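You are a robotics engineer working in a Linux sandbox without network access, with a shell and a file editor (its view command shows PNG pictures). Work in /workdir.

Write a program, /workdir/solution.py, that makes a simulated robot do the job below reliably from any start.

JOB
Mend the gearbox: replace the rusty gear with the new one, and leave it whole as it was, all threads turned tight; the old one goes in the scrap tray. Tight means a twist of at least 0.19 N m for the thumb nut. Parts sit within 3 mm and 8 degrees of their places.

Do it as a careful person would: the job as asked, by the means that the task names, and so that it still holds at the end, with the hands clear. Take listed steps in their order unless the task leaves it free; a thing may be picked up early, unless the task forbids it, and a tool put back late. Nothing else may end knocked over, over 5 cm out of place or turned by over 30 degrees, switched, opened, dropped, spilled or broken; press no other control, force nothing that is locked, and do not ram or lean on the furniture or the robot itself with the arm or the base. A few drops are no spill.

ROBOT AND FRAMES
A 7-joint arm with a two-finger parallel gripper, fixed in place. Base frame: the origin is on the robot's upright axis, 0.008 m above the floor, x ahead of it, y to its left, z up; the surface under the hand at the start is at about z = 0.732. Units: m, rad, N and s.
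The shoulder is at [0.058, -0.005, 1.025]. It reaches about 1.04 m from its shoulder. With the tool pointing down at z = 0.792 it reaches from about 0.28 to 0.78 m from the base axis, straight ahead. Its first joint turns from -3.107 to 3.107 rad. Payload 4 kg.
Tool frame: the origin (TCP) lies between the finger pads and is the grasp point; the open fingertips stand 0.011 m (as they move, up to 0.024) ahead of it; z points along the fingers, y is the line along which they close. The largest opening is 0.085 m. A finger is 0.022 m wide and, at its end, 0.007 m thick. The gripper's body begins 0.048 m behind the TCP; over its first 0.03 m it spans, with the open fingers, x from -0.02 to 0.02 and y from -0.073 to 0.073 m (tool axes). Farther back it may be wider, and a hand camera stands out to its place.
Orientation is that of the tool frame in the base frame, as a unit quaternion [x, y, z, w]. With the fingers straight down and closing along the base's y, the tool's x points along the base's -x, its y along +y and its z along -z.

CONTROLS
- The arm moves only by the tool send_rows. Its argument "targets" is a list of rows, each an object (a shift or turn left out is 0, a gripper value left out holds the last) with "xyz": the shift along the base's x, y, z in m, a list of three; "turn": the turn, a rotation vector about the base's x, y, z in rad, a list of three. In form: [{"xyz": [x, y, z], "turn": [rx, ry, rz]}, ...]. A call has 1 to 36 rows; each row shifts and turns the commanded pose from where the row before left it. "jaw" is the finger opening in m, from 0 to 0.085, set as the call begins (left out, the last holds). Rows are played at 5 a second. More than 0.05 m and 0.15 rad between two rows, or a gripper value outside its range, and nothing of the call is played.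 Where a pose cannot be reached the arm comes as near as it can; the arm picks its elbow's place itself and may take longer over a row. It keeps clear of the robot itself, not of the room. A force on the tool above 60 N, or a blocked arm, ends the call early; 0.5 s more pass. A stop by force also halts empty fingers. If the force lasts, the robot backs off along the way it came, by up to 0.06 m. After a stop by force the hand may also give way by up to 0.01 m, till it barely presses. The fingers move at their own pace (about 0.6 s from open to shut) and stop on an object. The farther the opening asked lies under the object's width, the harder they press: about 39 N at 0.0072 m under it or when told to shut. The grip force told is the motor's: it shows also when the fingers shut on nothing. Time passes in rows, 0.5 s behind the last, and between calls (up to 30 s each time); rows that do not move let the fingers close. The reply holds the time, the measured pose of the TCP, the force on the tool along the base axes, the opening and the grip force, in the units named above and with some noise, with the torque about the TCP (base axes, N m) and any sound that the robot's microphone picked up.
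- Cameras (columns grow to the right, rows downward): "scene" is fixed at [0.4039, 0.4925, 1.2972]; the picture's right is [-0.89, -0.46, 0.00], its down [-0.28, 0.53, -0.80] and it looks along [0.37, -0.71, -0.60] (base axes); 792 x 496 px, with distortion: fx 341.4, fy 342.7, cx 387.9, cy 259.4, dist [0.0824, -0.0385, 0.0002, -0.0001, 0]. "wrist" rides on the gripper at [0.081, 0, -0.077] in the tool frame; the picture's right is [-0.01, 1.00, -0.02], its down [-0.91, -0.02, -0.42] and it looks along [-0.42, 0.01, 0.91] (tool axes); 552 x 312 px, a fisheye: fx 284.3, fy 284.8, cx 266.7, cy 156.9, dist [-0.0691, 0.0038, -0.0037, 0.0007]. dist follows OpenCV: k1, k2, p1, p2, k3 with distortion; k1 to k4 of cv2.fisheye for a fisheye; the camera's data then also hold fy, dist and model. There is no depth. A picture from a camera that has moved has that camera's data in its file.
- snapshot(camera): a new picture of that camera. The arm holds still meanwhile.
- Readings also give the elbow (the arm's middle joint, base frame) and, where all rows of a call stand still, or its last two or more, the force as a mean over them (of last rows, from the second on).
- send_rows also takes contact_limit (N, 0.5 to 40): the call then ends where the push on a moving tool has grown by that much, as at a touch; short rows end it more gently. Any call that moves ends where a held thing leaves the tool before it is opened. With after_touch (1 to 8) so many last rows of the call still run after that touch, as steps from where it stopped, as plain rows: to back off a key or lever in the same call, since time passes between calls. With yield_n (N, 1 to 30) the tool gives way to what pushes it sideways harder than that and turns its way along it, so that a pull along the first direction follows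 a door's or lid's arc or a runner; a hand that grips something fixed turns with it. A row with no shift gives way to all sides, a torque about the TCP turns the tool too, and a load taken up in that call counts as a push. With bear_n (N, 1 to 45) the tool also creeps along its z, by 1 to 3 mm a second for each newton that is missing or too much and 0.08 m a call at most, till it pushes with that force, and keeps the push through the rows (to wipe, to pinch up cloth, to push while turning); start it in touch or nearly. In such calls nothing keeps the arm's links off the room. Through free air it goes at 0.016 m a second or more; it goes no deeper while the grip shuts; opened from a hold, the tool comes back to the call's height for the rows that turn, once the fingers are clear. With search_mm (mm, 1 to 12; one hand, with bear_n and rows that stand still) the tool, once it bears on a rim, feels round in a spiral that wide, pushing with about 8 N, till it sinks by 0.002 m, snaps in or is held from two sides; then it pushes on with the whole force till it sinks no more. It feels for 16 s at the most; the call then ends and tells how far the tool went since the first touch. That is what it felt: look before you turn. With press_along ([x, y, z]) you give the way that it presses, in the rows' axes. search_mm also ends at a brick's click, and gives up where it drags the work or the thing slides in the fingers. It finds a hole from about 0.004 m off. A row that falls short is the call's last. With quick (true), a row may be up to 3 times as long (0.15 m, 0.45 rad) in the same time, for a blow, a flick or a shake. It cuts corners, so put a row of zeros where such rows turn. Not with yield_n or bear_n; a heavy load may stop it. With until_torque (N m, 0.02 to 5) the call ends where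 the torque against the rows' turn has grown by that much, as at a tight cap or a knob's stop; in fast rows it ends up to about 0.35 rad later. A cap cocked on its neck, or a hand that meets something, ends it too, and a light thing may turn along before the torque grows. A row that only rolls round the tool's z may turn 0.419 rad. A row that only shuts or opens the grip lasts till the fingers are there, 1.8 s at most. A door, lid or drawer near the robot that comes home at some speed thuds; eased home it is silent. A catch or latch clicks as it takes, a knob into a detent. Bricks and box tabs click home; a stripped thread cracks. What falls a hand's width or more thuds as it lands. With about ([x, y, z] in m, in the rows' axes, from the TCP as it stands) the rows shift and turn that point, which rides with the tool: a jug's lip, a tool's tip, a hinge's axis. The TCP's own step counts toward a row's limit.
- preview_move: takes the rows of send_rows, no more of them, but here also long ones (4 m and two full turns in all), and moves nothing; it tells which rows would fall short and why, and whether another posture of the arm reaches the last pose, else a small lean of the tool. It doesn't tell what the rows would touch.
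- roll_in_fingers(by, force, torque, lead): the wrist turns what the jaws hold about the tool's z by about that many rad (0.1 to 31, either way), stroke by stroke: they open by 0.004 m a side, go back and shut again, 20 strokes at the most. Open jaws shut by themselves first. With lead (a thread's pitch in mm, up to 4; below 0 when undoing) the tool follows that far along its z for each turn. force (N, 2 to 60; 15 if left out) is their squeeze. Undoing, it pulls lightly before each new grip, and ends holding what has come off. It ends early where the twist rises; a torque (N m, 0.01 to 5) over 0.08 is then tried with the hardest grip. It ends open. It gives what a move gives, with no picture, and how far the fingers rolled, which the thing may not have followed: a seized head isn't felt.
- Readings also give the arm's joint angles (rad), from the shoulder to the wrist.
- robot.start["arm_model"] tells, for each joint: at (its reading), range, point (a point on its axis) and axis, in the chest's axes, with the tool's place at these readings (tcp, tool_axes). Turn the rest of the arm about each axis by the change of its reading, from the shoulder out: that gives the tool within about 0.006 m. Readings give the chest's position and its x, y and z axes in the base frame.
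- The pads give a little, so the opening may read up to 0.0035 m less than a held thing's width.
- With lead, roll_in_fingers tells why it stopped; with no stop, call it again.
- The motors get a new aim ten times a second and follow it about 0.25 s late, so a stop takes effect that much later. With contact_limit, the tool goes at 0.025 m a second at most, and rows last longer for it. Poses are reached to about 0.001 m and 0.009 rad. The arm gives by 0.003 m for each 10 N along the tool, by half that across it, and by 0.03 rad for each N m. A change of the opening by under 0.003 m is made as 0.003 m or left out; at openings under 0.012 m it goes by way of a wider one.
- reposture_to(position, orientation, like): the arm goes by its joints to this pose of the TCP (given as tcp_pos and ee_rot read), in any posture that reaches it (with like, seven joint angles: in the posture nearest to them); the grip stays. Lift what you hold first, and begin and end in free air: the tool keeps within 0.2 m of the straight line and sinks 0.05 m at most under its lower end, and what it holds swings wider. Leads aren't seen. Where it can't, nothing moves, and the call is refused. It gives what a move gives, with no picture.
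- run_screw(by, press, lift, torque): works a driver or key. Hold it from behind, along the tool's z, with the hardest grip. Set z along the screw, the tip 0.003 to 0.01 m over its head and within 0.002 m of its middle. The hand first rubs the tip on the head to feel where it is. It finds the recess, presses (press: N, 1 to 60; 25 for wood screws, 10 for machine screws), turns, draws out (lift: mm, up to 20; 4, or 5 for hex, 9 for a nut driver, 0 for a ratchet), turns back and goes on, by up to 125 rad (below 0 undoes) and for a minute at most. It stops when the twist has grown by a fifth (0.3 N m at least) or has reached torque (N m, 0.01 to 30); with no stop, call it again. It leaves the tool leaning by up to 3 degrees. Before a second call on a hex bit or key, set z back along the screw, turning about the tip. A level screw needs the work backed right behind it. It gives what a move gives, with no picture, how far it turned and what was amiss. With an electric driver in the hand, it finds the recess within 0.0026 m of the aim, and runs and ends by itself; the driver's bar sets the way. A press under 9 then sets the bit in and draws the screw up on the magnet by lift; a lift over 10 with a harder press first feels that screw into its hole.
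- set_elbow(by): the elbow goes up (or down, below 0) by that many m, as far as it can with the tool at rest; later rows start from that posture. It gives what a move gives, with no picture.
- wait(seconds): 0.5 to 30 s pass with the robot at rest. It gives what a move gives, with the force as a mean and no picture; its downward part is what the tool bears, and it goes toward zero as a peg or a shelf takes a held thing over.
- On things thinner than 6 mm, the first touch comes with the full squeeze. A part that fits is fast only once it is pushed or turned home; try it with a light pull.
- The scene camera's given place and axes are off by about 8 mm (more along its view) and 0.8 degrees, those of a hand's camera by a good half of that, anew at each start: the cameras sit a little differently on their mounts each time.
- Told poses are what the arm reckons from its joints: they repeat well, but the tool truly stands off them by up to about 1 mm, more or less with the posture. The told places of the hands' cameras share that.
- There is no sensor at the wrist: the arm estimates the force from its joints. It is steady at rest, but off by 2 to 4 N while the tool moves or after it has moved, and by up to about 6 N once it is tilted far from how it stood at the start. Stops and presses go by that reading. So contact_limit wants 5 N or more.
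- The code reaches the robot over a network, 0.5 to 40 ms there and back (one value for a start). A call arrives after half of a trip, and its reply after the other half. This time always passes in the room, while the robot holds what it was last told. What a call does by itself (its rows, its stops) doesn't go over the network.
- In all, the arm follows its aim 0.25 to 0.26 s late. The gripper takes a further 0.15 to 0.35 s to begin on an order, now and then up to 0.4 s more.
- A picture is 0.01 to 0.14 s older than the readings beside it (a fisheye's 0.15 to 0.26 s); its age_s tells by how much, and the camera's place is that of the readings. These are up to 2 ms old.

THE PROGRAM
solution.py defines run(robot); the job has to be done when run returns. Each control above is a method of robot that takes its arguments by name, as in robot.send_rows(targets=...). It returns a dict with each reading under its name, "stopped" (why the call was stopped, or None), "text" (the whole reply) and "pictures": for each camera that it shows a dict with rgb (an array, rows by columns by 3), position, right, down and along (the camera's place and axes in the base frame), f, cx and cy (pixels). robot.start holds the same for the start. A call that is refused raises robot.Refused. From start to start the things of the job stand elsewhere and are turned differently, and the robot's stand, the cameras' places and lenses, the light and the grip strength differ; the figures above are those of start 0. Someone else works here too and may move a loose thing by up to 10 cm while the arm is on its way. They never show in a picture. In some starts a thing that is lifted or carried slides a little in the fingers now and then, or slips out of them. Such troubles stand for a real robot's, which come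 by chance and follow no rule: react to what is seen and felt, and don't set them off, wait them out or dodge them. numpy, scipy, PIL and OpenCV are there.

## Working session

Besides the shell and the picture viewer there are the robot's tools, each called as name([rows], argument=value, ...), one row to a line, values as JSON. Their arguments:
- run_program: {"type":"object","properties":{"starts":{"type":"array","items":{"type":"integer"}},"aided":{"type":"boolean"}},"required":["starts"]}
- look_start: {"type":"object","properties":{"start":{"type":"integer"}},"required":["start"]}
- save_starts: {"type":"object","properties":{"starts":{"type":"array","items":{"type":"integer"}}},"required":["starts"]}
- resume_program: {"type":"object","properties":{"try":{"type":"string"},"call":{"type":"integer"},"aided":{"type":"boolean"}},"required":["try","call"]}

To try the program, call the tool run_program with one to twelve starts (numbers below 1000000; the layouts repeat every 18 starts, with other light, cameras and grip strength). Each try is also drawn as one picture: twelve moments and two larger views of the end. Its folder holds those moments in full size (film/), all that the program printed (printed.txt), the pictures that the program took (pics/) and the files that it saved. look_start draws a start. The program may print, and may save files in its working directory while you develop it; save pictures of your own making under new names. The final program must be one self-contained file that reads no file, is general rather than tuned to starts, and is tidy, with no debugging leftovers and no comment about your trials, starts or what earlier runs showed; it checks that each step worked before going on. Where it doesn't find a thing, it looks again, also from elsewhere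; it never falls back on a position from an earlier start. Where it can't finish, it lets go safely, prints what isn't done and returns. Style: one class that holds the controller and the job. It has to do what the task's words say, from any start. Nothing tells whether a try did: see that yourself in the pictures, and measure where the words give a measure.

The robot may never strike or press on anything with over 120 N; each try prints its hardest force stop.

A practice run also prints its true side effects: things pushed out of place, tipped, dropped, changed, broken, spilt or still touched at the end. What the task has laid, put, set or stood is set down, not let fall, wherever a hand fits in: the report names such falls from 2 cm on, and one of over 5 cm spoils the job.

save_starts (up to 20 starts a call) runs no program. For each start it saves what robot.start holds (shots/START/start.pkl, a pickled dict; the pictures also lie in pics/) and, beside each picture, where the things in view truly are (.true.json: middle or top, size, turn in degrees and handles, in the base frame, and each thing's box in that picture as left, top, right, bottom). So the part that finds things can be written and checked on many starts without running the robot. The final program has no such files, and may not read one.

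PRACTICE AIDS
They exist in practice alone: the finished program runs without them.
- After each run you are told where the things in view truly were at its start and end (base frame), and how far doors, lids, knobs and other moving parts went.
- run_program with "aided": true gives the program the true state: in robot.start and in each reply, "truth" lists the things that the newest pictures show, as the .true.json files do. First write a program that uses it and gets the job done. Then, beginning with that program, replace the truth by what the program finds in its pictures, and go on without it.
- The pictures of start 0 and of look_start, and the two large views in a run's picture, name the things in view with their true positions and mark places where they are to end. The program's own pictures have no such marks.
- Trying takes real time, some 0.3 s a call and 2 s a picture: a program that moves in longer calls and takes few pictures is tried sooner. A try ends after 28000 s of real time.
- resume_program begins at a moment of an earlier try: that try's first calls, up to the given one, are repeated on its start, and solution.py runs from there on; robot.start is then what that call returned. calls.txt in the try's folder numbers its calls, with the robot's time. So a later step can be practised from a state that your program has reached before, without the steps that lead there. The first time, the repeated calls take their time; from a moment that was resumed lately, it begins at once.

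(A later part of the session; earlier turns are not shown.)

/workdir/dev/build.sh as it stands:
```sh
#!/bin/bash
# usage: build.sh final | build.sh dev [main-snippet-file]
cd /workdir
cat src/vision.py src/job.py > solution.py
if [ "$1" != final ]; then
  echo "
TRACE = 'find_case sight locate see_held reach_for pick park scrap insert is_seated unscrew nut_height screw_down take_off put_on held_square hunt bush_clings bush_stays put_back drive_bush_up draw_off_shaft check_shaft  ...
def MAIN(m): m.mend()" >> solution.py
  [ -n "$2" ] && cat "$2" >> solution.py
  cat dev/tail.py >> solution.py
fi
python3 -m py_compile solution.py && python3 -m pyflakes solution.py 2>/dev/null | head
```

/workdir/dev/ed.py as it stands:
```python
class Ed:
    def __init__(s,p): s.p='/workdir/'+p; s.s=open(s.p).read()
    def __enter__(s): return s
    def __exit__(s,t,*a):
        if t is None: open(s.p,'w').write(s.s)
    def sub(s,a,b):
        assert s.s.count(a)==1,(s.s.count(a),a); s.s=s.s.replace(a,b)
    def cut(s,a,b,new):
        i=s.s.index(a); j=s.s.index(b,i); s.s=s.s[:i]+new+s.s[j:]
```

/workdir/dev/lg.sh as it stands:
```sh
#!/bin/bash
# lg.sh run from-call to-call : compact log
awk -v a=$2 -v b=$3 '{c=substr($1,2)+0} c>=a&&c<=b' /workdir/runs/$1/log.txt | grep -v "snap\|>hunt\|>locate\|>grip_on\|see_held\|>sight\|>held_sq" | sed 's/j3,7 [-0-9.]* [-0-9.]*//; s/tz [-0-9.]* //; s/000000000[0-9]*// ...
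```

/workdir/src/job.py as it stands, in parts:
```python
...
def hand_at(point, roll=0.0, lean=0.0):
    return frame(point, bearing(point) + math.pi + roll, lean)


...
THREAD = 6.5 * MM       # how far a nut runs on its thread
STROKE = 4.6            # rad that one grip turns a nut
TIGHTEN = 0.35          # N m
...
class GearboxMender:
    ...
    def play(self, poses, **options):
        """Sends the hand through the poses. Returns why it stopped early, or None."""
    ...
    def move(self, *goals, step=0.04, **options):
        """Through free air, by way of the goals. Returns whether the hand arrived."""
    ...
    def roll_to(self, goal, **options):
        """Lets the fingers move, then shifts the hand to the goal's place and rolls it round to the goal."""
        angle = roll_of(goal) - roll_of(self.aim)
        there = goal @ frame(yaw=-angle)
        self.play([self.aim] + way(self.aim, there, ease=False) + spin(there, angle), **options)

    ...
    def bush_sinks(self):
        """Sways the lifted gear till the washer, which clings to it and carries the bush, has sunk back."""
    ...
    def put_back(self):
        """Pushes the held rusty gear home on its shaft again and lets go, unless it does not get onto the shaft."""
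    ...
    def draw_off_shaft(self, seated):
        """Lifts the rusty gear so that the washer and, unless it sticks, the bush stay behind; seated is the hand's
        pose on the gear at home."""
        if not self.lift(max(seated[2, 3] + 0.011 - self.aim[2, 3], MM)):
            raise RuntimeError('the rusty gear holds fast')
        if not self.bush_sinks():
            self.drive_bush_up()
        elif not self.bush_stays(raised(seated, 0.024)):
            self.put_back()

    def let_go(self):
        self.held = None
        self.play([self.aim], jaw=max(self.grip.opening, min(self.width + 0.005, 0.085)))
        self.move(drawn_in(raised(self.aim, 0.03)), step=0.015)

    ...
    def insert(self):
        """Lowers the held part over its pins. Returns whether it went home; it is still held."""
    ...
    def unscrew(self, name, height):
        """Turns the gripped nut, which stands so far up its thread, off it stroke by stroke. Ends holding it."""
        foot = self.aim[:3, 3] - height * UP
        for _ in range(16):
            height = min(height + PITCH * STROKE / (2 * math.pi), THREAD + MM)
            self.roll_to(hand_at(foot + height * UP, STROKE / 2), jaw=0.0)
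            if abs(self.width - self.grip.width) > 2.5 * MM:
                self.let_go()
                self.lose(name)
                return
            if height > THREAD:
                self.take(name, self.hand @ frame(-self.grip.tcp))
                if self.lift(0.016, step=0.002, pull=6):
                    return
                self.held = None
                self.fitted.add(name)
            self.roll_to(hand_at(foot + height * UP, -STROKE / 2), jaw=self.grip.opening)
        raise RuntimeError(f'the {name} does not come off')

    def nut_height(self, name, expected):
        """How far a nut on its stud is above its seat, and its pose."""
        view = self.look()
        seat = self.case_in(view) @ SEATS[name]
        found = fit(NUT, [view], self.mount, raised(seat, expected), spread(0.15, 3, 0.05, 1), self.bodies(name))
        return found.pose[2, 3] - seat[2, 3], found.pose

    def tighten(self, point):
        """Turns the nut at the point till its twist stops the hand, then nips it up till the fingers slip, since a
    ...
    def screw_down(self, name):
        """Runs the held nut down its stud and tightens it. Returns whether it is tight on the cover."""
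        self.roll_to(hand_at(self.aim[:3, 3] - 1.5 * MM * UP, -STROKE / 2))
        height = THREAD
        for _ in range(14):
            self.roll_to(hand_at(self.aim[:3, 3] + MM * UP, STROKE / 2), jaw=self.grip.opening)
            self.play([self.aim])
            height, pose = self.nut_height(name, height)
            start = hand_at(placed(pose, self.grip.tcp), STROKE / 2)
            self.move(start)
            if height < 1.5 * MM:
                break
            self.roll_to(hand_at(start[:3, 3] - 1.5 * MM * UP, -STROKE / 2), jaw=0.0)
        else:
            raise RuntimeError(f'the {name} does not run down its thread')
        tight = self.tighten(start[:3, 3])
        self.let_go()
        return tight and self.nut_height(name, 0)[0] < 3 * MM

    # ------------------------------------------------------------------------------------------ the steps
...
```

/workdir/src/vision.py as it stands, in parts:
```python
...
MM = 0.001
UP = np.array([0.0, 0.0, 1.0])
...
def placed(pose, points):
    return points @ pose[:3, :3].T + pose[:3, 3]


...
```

View /workdir/pics/a.png

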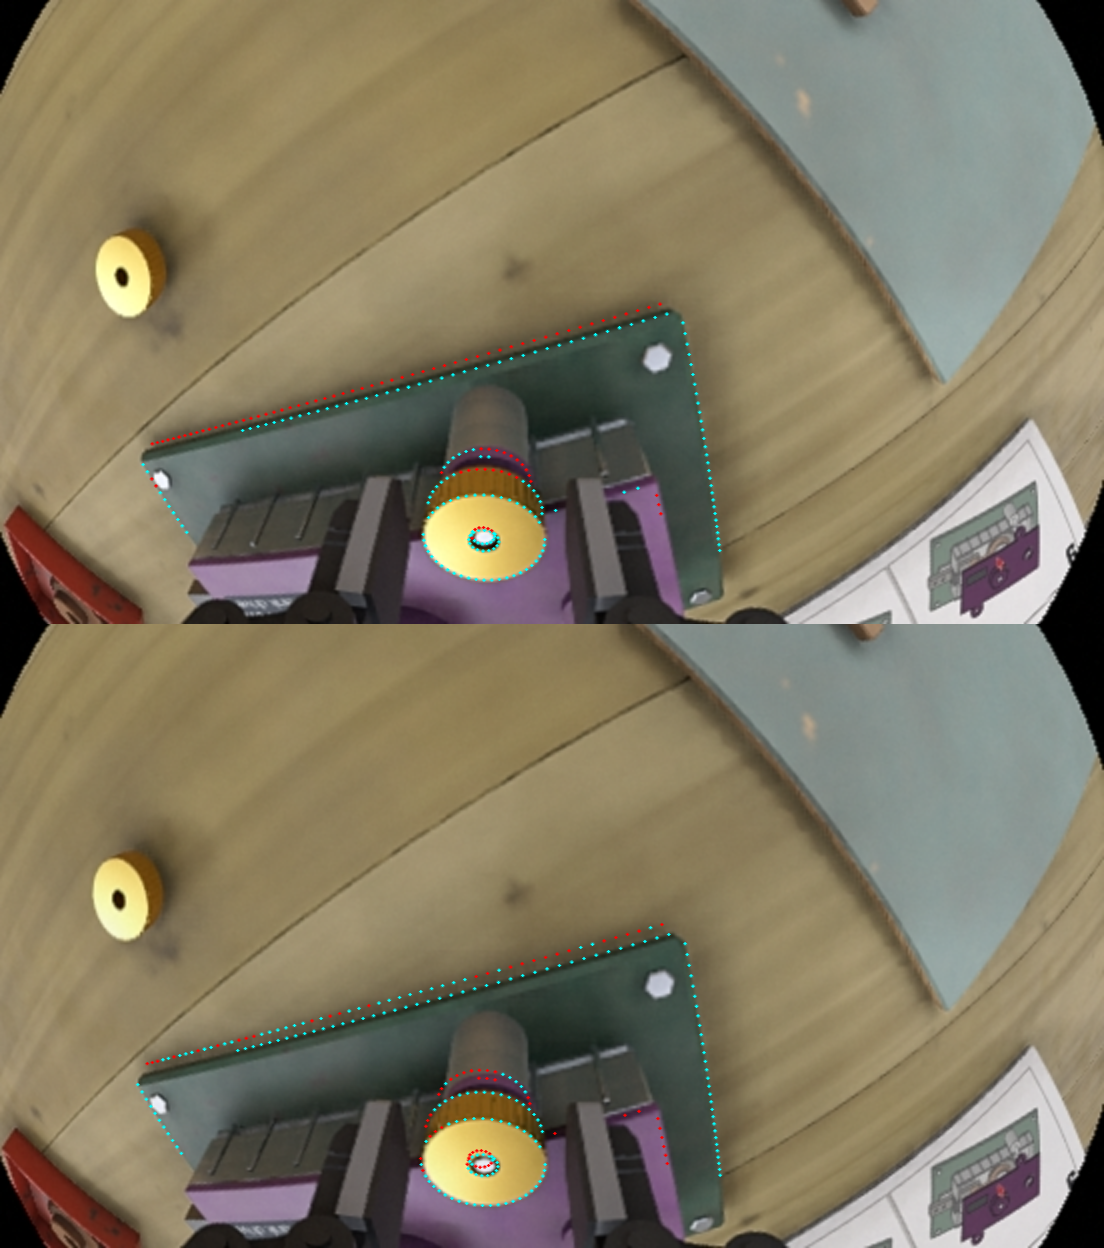

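```bash
cd /workdir && cat > /tmp/e1.py <<'EOF'
import sys; sys.path.insert(0,'dev')
from ed import Ed
with Ed('src/job.py') as e:
    e.sub('''        height = THREAD
        for _ in range(14):
            self.roll_to(hand_at(self.aim[:3, 3] + MM * UP, STROKE / 2), jaw=self.grip.opening)
            self.play([self.aim])
            height, pose = self.nut_height(name, height)
            start = hand_at(placed(pose, self.grip.tcp), STROKE / 2)
            self.move(start)
            if height < 1.5 * MM:
                break
            self.roll_to(hand_at(start[:3, 3] - 1.5 * MM * UP, -STROKE / 2), jaw=0.0)
        else:
            raise RuntimeError(f'the {name} does not run down its thread')
        tight = self.tighten(start[:3, 3])
        self.let_go()
        return tight and self.nut_height(name, 0)[0] < 3 * MM
''','''        before, tight = THREAD, False
        for _ in range(14):
            self.roll_to(hand_at(self.aim[:3, 3] + MM * UP, STROKE / 2), jaw=self.grip.opening)
            self.play([self.aim])
            height, pose = self.nut_height(name, before)
            start = hand_at(placed(pose, self.grip.tcp), STROKE / 2)
            self.move(start)
            sinking, before = height < before - 0.3 * MM, height
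            if height < (1.5 * MM if sinking else NUT_DOWN):
                tight = self.tighten(start[:3, 3])
                break
            self.roll_to(hand_at(start[:3, 3] - 1.5 * MM * UP, -STROKE / 2), jaw=0.0)
        self.let_go()
        return tight and self.nut_height(name, 0)[0] < NUT_DOWN
''')
    e.sub('''STROKE = 4.6 ''','''NUT_DOWN = 3.5 * MM     # how far above its seat a nut that is down may seem to be
STROKE = 4.6 ''')
    e.sub('''            raise RuntimeError('the rusty gear holds fast')
        if not self.bush_sinks():''','''            self.put_back()
        elif not self.bush_sinks():''')
EOF
python3 /tmp/e1.py && grep -n "NUT_DOWN" src/job.py; grep -h -B3 -A3 '<lift False' runs/089_start{174,219}/log.txt | cut -c1-170 | head -60; cat runs/089_start{164,212,219,220}/printed.txt
```

```text
147:NUT_DOWN = 3.5 * MM     # how far above its seat a nut that is down may seem to be
856:            if height < (1.5 * MM if sinking else NUT_DOWN):
861:        return tight and self.nut_height(name, 0)[0] < NUT_DOWN
[51 178]    >lift [] first nut
[52 180]    send 12 {'contact_limit': 6} p [672.6, 321.5, 819.8] aimerr [0.3, -1.0, -7.9] f [1.7, 0.6, -0.5] tz -0.32 w 0.026 j3,7 -0.654 2.094 stopped in row 7: TOUCH
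[53 182]    send 6 {} p [672.1, 322.7, 811.1] aimerr [-0.2, 0.2, -0.6] f [-1.0, -0.1, 1.5] tz -0.27 w 0.026 j3,7 -0.653 2.091 
[53 182]    <lift False
[54 187]    send 13 {'jaw': 0.036000000000000004} p [672.5, 322.1, 811.3] aimerr [0.2, -0.4, -0.4] f [1.6, -0.5, 2.0] tz -0.29 w 0.0357 j3,7 0.691 -2.077 
[55 193]    send 14 {'jaw': 0.0} p [673.3, 322.0, 811.8] aimerr [1.0, -0.5, -0.2] f [1.6, 1.3, 2.5] tz -0.58 w 0.026 j3,7 -0.651 2.087 
[55 193]    >lift [] first nut
[56 194]    send 12 {'contact_limit': 6} p [673.3, 322.1, 811.8] aimerr [1.0, -0.4, -16.2] f [0.8, -0.8, 2.0] tz -0.19 w 0.026 j3,7 -0.649 2.089 stopped in row 5: TOUCH
[57 195]    send 2 {} p [673.3, 322.1, 811.8] aimerr [1.0, -0.4, -0.2] f [0.7, -0.7, 1.9] tz -0.42 w 0.026 j3,7 -0.649 2.091 
[57 195]    <lift False
[58 201]    send 13 {'jaw': 0.036000000000000004} p [672.6, 322.8, 812.3] aimerr [0.3, 0.3, 0.3] f [1.6, -0.4, 2.2] tz -0.19 w 0.0357 j3,7 0.702 -2.072 
[59 206]    send 13 {'jaw': 0.0} p [673.0, 322.2, 812.1] aimerr [0.7, -0.3, 0.1] f [-0.3, -0.3, 2.9] tz -0.58 w 0.026 j3,7 -0.935 2.019 
[59 206]    >lift [] first nut
[60 208]    send 12 {'contact_limit': 6} p [673.0, 322.2, 812.1] aimerr [0.7, -0.3, -15.9] f [1.6, -0.4, 2.4] tz -0.16 w 0.026 j3,7 -0.932 2.021 stopped in row 5: TOUCH
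[61 208]    send 2 {} p [673.0, 322.2, 812.1] aimerr [0.7, -0.3, 0.1] f [1.7, -0.2, 2.3] tz -0.15 w 0.026 j3,7 -0.932 2.021 
[61 208]    <lift False
[62 214]    send 13 {'jaw': 0.036000000000000004} p [672.5, 322.3, 812.3] aimerr [0.2, -0.2, 0.3] f [1.6, 0.3, 1.8] tz -0.27 w 0.0357 j3,7 0.881 -2.026 
[63 219]    send 13 {'jaw': 0.0} p [672.7, 322.2, 811.8] aimerr [0.4, -0.3, -0.2] f [0.1, 0.0, 1.3] tz -0.62 w 0.026 j3,7 -0.733 2.066 
[63 219]    >lift [] first nut
--
[50 160]    >lift [] first nut
[51 162]    send 12 {'contact_limit': 6} p [642.6, 123.0, 817.1] aimerr [0.2, -0.7, -16.2] f [-0.8, 0.7, 0.0] tz -0.24 w 0.0253 j3,7 -1.096 1.719 stopped in row 5: TOUCH
[52 162]    send 2 {} p [642.5, 123.0, 817.1] aimerr [0.1, -0.7, -0.2] f [-0.3, 0.7, 0.0] tz -0.24 w 0.0253 j3,7 -1.096 1.717 
[52 162]    <lift False
[53 167]    send 13 {'jaw': 0.036000000000000004} p [642.6, 123.8, 817.3] aimerr [0.2, 0.1, 0.0] f [-1.5, 0.1, 0.6] tz 0.01 w 0.0365 j3,7 1.131 -1.698 
[54 173]    send 14 {'jaw': 0.0} p [642.3, 123.3, 818.7] aimerr [-0.1, -0.4, 0.7] f [-0.1, -1.9, -0.4] tz -0.06 w 0.0253 j3,7 -0.981 1.759 
[54 173]    >lift [] first nut
--
[83 290]    >lift [] second nut
[84 292]    send 12 {'contact_limit': 6} p [769.3, 116.9, 816.6] aimerr [-0.8, 0.5, -16.6] f [-0.2, 2.3, -0.8] tz 0.06 w 0.0259 j3,7 -0.332 2.262 stopped in row 6: TOUCH
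[85 292]    send 2 {} p [769.3, 116.9, 816.6] aimerr [-0.8, 0.5, -0.6] f [-0.3, 2.3, -0.7] tz 0.04 w 0.0259 j3,7 -0.33 2.255 
[85 292]    <lift False
[86 298]    send 13 {'jaw': 0.036000000000000004} p [770.1, 114.6, 817.9] aimerr [0.0, -1.8, 0.7] f [0.3, -0.8, -0.5] tz 0.0 w 0.0355 j3,7 0.602 -2.199 
[87 304]    send 14 {'jaw': 0.0} p [769.3, 116.9, 818.1] aimerr [-0.8, 0.5, 0.2] f [-2.3, 2.3, 0.5] tz -0.14 w 0.0253 j3,7 -0.319 2.264 
[87 304]    >lift [] second nut
[88 306]    send 12 {'contact_limit': 6} p [769.2, 116.1, 825.5] aimerr [-0.9, -0.3, -8.4] f [0.3, 2.8, 1.8] tz 0.0 w 0.0253 j3,7 -0.316 2.26 stopped in row 7: TOUCH
[89 308]    send 5 {} p [769.1, 116.9, 818.1] aimerr [-1.0, 0.5, 0.2] f [-1.8, 2.8, 3.4] tz 0.01 w 0.0253 j3,7 -0.316 2.258 
[89 308]    <lift False
[90 314]    send 13 {'jaw': 0.036000000000000004} p [770.1, 113.9, 815.7] aimerr [0.0, -2.5, -2.2] f [0.8, -2.1, -0.2] tz -0.03 w 0.0365 j3,7 0.531 -2.206 
[91 320]    send 14 {'jaw': 0.0} p [770.3, 115.3, 816.9] aimerr [0.2, -1.1, -1.2] f [0.7, 0.7, 0.2] tz 0.05 w 0.0256 j3,7 -0.499 2.222 
[91 320]    >lift [] second nut
The gearbox is mended.
sim 1022.6 real 2118 calls 352
The gearbox is mended.
sim 1000.4 real 1982 calls 381
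The gearbox is mended.
sim 966.2 real 1997 calls 339
The gearbox is mended.
sim 912.0 real 1815 calls 323
```

```bash
cd /workdir && cat > dev/uh.py <<'EOF'
import glob,re,sys
for d in sorted(sum([glob.glob('/workdir/runs/%s_*'%a) for a in sys.argv[1:]],[])):
    L=open(d+'/log.txt').readlines(); out=[]
    for i,l in enumerate(L):
        if '>unscrew' in l:
            j=i+1
            while j<len(L) and '<lift True' not in L[j]: j+=1
            seg=L[i:j]
            strokes=sum("'jaw': 0.0}" in s for s in seg); first=next((k for k,s in enumerate(seg) if '>lift' in s),0)
            s0=sum("'jaw': 0.0}" in s for s in seg[:first])
            ups=[re.search(r'aimerr \[.*?, .*?, (.*?)\]',s)[1] for s in seg if 'TOUCH' in s]
            out.append(f"{s0}/{strokes} {ups}")
    print(d[-12:],' | '.join(out))
EOF
python3 dev/uh.py 048 049 050 053 089; grep -n -A14 ">reach_for \['first nut'\]" runs/089_start174/log.txt | head -16 | cut -c1-150
```

```text
048_start115 10/10 [] | 9/9 []
048_start118 9/9 [] | 8/9 ['-16.2']
048_start123 9/9 [] | 9/9 []
048_start124 10/10 [] | 10/10 []
048_start125 9/9 [] | 10/10 []
048_start126 9/11 [] | 1/1 [] | 9/9 []
048_start127 9/9 [] | 9/9 []
048_start128 9/9 [] | 9/9 []
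048_start129 11/15 [] | 3/3 [] | 9/9 []
048_start130 8/9 ['-15.2'] | 9/9 []
048_start131 9/9 [] | 9/9 []
048_start132 9/9 [] | 9/9 []
049_start133 10/10 [] | 9/9 []
049_start134 8/9 ['-15.7'] | 9/9 []
049_start135 9/9 [] | 9/9 []
049_start136 9/9 [] | 9/9 []
049_start137 9/9 [] | 9/9 []
049_start138 9/9 [] | 10/10 []
049_start139 8/9 ['-16.0'] | 9/9 []
049_start140 9/9 [] | 8/12 ['-14.7', '-14.1'] | 1/2 ['-14.1']
049_start141 9/9 [] | 9/9 []
049_start142 9/9 [] | 10/10 []
049_start143 9/9 [] | 9/9 []
049_start144 10/10 [] | 9/9 []
050_start145 10/10 [] | 8/9 ['-16.2']
050_start146 10/10 [] | 9/9 []
050_start147 11/11 [] | 9/9 []
050_start148 8/9 ['-16.7'] | 8/9 ['-16.8']
050_start149 10/10 [] | 9/9 []
050_start150 10/10 [] | 9/9 []
050_start151 10/10 [] | 9/9 []
050_start152 9/9 [] | 9/9 []
050_start153 11/11 [] | 9/9 []
050_start154 9/9 [] | 9/9 []
050_start155 9/9 [] | 9/9 []
050_start156 9/9 [] | 10/10 []
053_start157 8/9 ['-16.5'] | 9/9 []
053_start158 9/9 [] | 9/9 []
053_start159 9/9 [] | 9/9 []
053_start160 8/9 ['-14.9'] | 9/9 []
053_start161 11/11 [] | 9/9 []
053_start164 9/9 [] | 9/9 []
053_start167 9/9 [] | 8/9 ['-15.0']
053_start168 10/10 [] | 9/9 []
053_start169 10/10 [] | 9/9 []
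053_start173 9/9 [] | 9/9 []
053_start174 8/9 ['-16.1'] | 10/10 []
053_start200 10/10 [] | 9/9 []
089_start164 9/9 [] | 9/9 []
089_start174 9/12 ['-7.9', '-16.2', '-15.9'] | 9/9 []
089_start212 8/9 ['-15.4'] | 9/9 []
089_start213 9/9 [] | 9/9 []
089_start214 9/9 [] | 9/9 []
089_start215 11/11 [] | 9/9 []
089_start216 9/9 [] | 9/9 []
089_start217 8/9 ['-15.3'] | 9/9 []
089_start218 10/10 [] | 9/9 []
089_start219 8/9 ['-16.2'] | 8/10 ['-16.6', '-8.4']
089_start220 8/9 ['-15.0'] | 9/9 []
089_start221 9/9 [] | 9/9 []
46:[29 71]   >reach_for ['first nut'] 
47-[29 71]    >grip_on ['first nut'] 
48-[30 77]    send 27 {'jaw': 0.036000000000000004} p [673.0, 321.9, 833.1] aimerr [0.5, -0.2, 0.6] f [-0.1, 1.6, 1.8] tz -0.44 w 0.036 j3,7 0.243 -2.
49-[31 77]   snap 13
50-[31 77]      fit SHUT 1 q 0.9 d [-0.1, -0.4, 0.1, 0.0, 0.0, 0.0] at [669.2, 258.6, 731.8]
51-[31 77]      fit NUT 1 q 0.96 d [-0.0, 0.1, 0.5, 0.0, -0.0, 0.0] at [672.3, 322.5, 778.1]
52-[31 77]      fit NUT 1 q 0.96 d [0.0, 0.1, -2.7, 0.0, -0.0, -0.0] at [672.3, 322.4, 778.2]
53-[31 77]      fit NUT 1 q 0.17 d [0.0, -0.2, 1.7, 0.0, 0.0, -0.0] at [672.1, 322.6, 785.9]
54-[32 79]    send 5 {} p [672.4, 322.4, 825.6] aimerr [0.1, -0.1, 0.5] f [0.8, -0.1, 1.8] tz -0.24 w 0.036 j3,7 0.243 -2.222 
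55-[33 82]    send 10 {'contact_limit': 6} p [672.5, 321.9, 805.0] aimerr [0.2, -0.6, -0.1] f [2.6, 0.5, 2.2] tz -0.24 w 0.036 j3,7 0.241 -2.218 
56-[34 83]    send 1 {'jaw': 0.0} p [672.2, 322.1, 805.2] aimerr [-0.1, -0.4, 0.1] f [1.6, 0.9, 2.2] tz -0.11 w 0.0257 j3,7 0.239 -2.213 
57-[34 83]   >unscrew ['first nut'] 
58-[35 88]    send 14 {'jaw': 0.0} p [672.3, 322.4, 806.0] aimerr [-0.0, -0.1, 0.1] f [0.1, 1.3, 0.6] tz -0.3 w 0.0251 j3,7 -0.937 2.018 
59-[36 93]    send 13 {'jaw': 0.036000000000000004} p [673.0, 322.4, 806.9] aimerr [0.7, -0.1, 1.0] f [1.2, -0.8, 2.0] tz -0.44 w 0.0363 j3,7 0.838 -2
60-[37 99]    send 14 {'jaw': 0.0} p [672.2, 322.4, 807.2] aimerr [-0.1, -0.1, 0.6] f [-1.1, 1.8, 2.4] tz -0.34 w 0.0251 j3,7 -0.874 2.032 
--
```

```bash
cd /workdir && cat > /tmp/e2.py <<'EOF'
import sys; sys.path.insert(0,'dev')
from ed import Ed
with Ed('src/job.py') as e:
    e.sub('''        foot = self.aim[:3, 3] - height * UP
''','''        height = height if height > NUT_DOWN else 0.0
        foot = self.aim[:3, 3] - height * UP
''')
EOF
python3 /tmp/e2.py; dev/lg.sh 089_start212 140 260 130 | grep -v "fit\|send" | grep -n "held_square\|put_on\|in hand\|insert\|park" | head -70; grep HUNT runs/089_*/log.txt | cut -c1-200
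```

```text
10:147 >put_on ['washer'] 
11:147 <put_on True
12:147 >put_on ['bush'] 
13:147 <put_on True
14:147 >put_on ['new gear'] 
23:155 <held_square False
24:155 >park [] new gear
25:157 in hand [2.6,3.0,0.6,0.9,-3.5,-30.3]
26:161 <put_on False
28:166 >put_on ['new gear'] 
37:174 <held_square True
38:174 >insert [] new gear
39:176 in hand [1.9,0.2,1.6,0.0,-0.1,0.2]
40:176 <held_square True
41:178 in hand [1.6,0.4,1.7,0.0,-0.2,0.2]
42:178 <held_square True
43:180 <insert True
46:183 <put_on True
47:183 >put_on ['rod'] 
56:191 <held_square True
57:191 >insert [] rod
58:193 in hand [0.7,0.3,-0.7,-0.1,3.1,0.2]
59:193 <held_square False
60:193 <insert False
61:193 >park [] rod
62:195 in hand [0.7,-0.1,-0.5,-0.0,3.4,-0.0]
63:199 <put_on False
65:204 >put_on ['rod'] 
74:212 <held_square True
75:212 >insert [] rod
76:214 in hand [0.9,0.2,-0.6,0.0,0.4,-0.7]
77:214 <held_square True
78:216 in hand [1.3,0.3,-1.4,0.1,2.9,-1.1]
79:216 <held_square False
80:216 <insert False
81:216 >park [] rod
82:218 in hand [1.1,0.3,-1.3,0.1,3.2,-1.1]
83:222 <put_on False
85:227 >put_on ['rod'] 
94:235 <held_square True
95:235 >insert [] rod
96:237 in hand [0.3,0.4,-0.0,0.1,0.2,0.1]
97:237 <held_square True
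98:239 in hand [-0.0,0.2,0.0,0.1,-0.0,0.1]
99:239 <held_square True
100:241 <insert True
103:244 <put_on True
104:244 >put_on ['cover'] 
113:252 <held_square True
114:252 >insert [] cover
115:254 in hand [0.6,0.6,-0.3,-0.1,-0.0,-0.2]
116:254 <held_square True
117:256 <insert True
120:259 <put_on True
121:259 >put_on ['first nut'] 
runs/089_start164/log.txt:[291 822]    HUNT second nut 0.88 [540.5, 11.0, 739.1] tilt 0 [([0.631, 0.123, 0.785], 0), ([0.54, 0.011, 0.739], 0)]
runs/089_start164/log.txt:[297 841]    HUNT second nut 0.75 [540.1, 11.0, 739.5] tilt 0 [([0.631, 0.123, 0.785], 0), ([0.54, 0.011, 0.739], 0)]
runs/089_start219/log.txt:[185 530]    HUNT rod 0.93 [514.8, -2.6, 741.7] tilt 0 [([0.515, -0.004, 0.742], 0)]
runs/089_start219/log.txt:[191 552]    HUNT rod 0.9 [515.0, -2.3, 741.6] tilt 0 [([0.515, -0.004, 0.742], 0)]
runs/089_start220/log.txt:[191 511]    HUNT cover 0.96 [334.4, 481.9, 745.6] tilt 0 [([0.337, 0.478, 0.751], 0)]
runs/089_start220/log.txt:[197 538]    HUNT cover 0.95 [335.1, 480.9, 746.1] tilt 0 [([0.337, 0.478, 0.751], 0)]
```

```bash
cd /workdir && sed -n 470,590p src/vision.py; dev/build.sh final; awk 'length>120' solution.py; wc solution.py; grep -n "open(\|pickle\|truth\|print(" solution.py
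```

```text
def spread(level, height, tilt, yaw):
    """How well a pose is known beforehand, from mm and degrees."""
    return np.r_[np.array([level, level, height]) * MM, np.radians([tilt, tilt, yaw])]


def best_of(fits):
    return max(fits, key=lambda f: f.quality, default=Record(pose=np.eye(4), quality=0))


def resting(part, views, mount, guess, others, table):
    """The pose of a loose part near a guess: upright, unless it clearly leans."""
    if tilt_of(guess) > 0.35:
        return fit(part, views, mount, guess, spread(1.5, 1.5, 3, 3), others)
    upright, shifts, height = frame(guess[:3, 3], yaw_of(guess)), [np.zeros(3)], 0.7
    if part is GEAR and len(views) > 1:     # it may lie on its board, which takes two pictures to tell
        ray = (views[0].eye @ mount)[:3, 3] - placed(upright, part.pinches[0].at)
        shifts, height = [ray / ray[2] * (table + foot * MM - guess[2, 3]) for foot in (0, 5, 10)], 2
    flat = best_of(fit(part, views, mount, frame(shift) @ upright @ frame(yaw=turn), spread(3, height, 0.05, 10),
                       others) for shift in shifts for turn in (0, -TOOTH, TOOTH)[:len(part.turns)])
    if part is TRAY or not 0.2 < flat.quality < 0.9:
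        return flat
    top = placed(flat.pose, part.points[:, 2].max() * UP)
    leans = [turned(flat.pose, top, 0.17 * np.array([math.cos(a), math.sin(a), 0])) for a in np.arange(6) * math.pi / 3]
    fits = (fit(part, views, mount, pose, spread(3, 4, 5, 10), others) for pose in [guess, *leans])
    leaning = best_of(f for f in fits if has_room(part, f.pose, others, table - MM))
    return leaning if leaning.quality > flat.quality + 0.08 and tilt_of(leaning.pose) > 0.06 else flat


def relief(bodies, centre):
    """A function that tells the height of the table, or of the bodies on it, under points near a centre."""
    cell = 1.5 * MM
    grid = level_grid(centre, 0.3, cell)
    heights = np.max([grid[..., 2]] + [pose[2, 3] + body.summit(placed(np.linalg.inv(pose), grid))
                                       for body, pose in bodies], axis=0)

    def ground(points):
        cells = ((points - grid[0, 0]) / cell).round().astype(int).clip(0, len(grid) - 1)
        return heights[cells[..., 1], cells[..., 0]]
    return ground


def has_room(part, pose, others, table):
    """Whether a part could be at a pose without sinking into the table or other bodies."""
    core = placed(pose, part.core)
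    sunk = [core[:, 2] < table - MM] + [body.fills(placed(np.linalg.inv(where), core)) for body, where in others]
    return np.any(sunk, axis=0).mean() < 0.15


def tumbled(part, views, mount, guess, ground):
    """Likely poses of a part that fell about a guess and may lie any way up, by a random search that narrows."""
    random, middle, back = np.random.default_rng(0), frame(part.pinches[0].at), frame(-part.pinches[0].at)
    poses, core = (guess @ middle)[None], part.core[::3] - middle[:3, 3]

    def support(batch):
        points = placed_each(batch, core)
        heights = ground(points)
        lowest = np.arange(len(batch)), (heights - points[..., 2]).argmax(1)
        return np.c_[heights[lowest], heights[lowest] - points[lowest][:, 2] + MM]

    for count, shift, turn, blur, keep in ((150000, 0.1, 2.0, 2.5, 400), (60000, 0.006, 1.0, 1.8, 100),
                                           (30000, 0.003, 0.4, 1.2, 30), (15000, 0.0015, 0.15, 1.0, 12)):
        poses = poses[np.arange(count) % len(poses)]
        steps = random.normal(size=(2, count, 3)) * random.uniform(0.05, 1, (2, count, 1))
        poses[:, :3, 3] += shift * steps[0] * [1, 1, min(1, 0.02 / shift)]
        poses[:, :3, :3] = Rotation.from_rotvec(turn * steps[1]).as_matrix() @ poses[:, :3, :3]
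        under, sunk = in_batches(support, poses).T
        poses[:, 2, 3] += np.where((random.random(count) < 0.6) | (sunk > 0) & (shift > 0.01), sunk, 0)
        steady = np.exp((under - poses[:, 2, 3]) / 0.1)
        merit = steady * coloured(part, views, mount, poses @ back).clip(0, 0.8) ** 2
        likely = np.argsort(-merit)[:min(count // 2, 40000)]
        merit = merit[likely] * agreement(part, views, mount, poses[likely] @ back, blur)
        poses = poses[likely[np.argsort(-merit)[:count // 10]]]
        kinds = np.c_[poses[:, :2, 3] / 0.012, poses[:, :3, 2] / 0.7, poses[:, :3, 0] * (len(part.turns) > 1)].round()
        poses = poses[np.sort(np.unique(kinds, axis=0, return_index=True)[1])[:keep]]
    return poses @ back


MOUNT_SPREAD = np.r_[[4 * MM] * 3, [0.005] * 3]


def calibrate(views, guess):
    """The shut case's pose and the camera's mount, from pictures taken all round the hand's axis."""
    def settle(view, about, heights, flips):
        turns = [yaw_of(about) + flip + math.radians(d) for flip in flips for d in range(-6, 7, 2)]
        fits = [fit(SHUT_CASE, [view], np.eye(4), start, spread(10, 10, 1, 5)) for height in heights
                for start in sweep(SHUT_CASE, [view], np.eye(4), about[:3, 3] + height * UP, 0.04, 0.002, turns)]
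        return best_of(fits)

    first = settle(views[0], guess, np.arange(-0.032, 0.033, 0.008), (0, math.pi))
    alone = [settle(view, first.pose, (-0.003, 0.003), (0,)) for view in views]
    best = max(alone, key=lambda f: f.quality)
    pose = anchor = frame(best.pose[:3, 3], yaw_of(best.pose))
    mount, loose = np.eye(4), spread(20, 10, 0.01, 10)
    matches = [match(SHUT_CASE, view, mount, f.pose, visible(SHUT_CASE, view, mount, f.pose, ()), 2)
               for view, f in zip(views, alone) if f.quality > 0.8 * best.quality > 0]
    for _ in range(3 if matches else 0):
        pose, mount = solve(matches, anchor, loose, pose, mount, MOUNT_SPREAD)
    return fit(SHUT_CASE, views, mount, pose, loose, mount_spread=MOUNT_SPREAD)


def bare_table(views, mount, centre, span, cell):
    """A level grid about the case, and where on it the pictures show the table's own colour, unbroken."""
    grid = level_grid(centre, span, cell)
    ring = abs(np.linalg.norm(grid - centre, axis=-1) - 0.17) < 0.05
    total, weights = 0, 1e-9
    for view in views:
        pixels = project(view, mount, grid)
        seen = cv2.erode(sample(clear_pixels(view, mount), pixels), np.ones((3, 3))) > 0.99
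        if (seen & ring).sum() < 0.15 * ring.sum():
            continue
        colour = np.log(sample(cv2.GaussianBlur(view.rgb, (0, 0), 2), pixels) + 0.03)
        light = colour.mean(-1, keepdims=True)
        colour = np.dstack([(colour - light) / 0.13, light / 0.6])
        odd = np.linalg.norm(colour - np.median(colour[seen & ring], axis=0), axis=-1)
        odd += np.hypot(*np.gradient(light[..., 0])) / 0.15
        ray = view.eye[:3, 3] - grid
        weight = seen * (ray[..., 2] / (ray ** 2).sum(-1)) ** 4
        total, weights = total + weight * np.minimum(odd, 3), weights + weight
    bare = ((total / weights < 1.3) & (weights > 1e-6)).astype(np.uint8)
    labels = cv2.connectedComponents(cv2.morphologyEx(bare, cv2.MORPH_OPEN, np.ones((3, 3))), connectivity=4)[1]
    return grid, np.isin(labels, np.nonzero(np.bincount(labels[ring]) > 0.1 * ring.sum())[0]) & (labels > 0)
 1561 10153 83101 solution.py
1466:                print(trouble)
1486:                print(f'{trouble}, but the old gear was felt to rest in the tray')
1549:            print('The gearbox is mended.')
1551:            print(f'stopped: {trouble}. Not done:', '; '.join(words for words, _ in to_do))
1556:                print(trouble)
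```

```bash
cd /workdir && dev/build.sh dev; df -h /workdir | tail -1
```

```text
/dev/vda        252G   18G   64G  22% /
```

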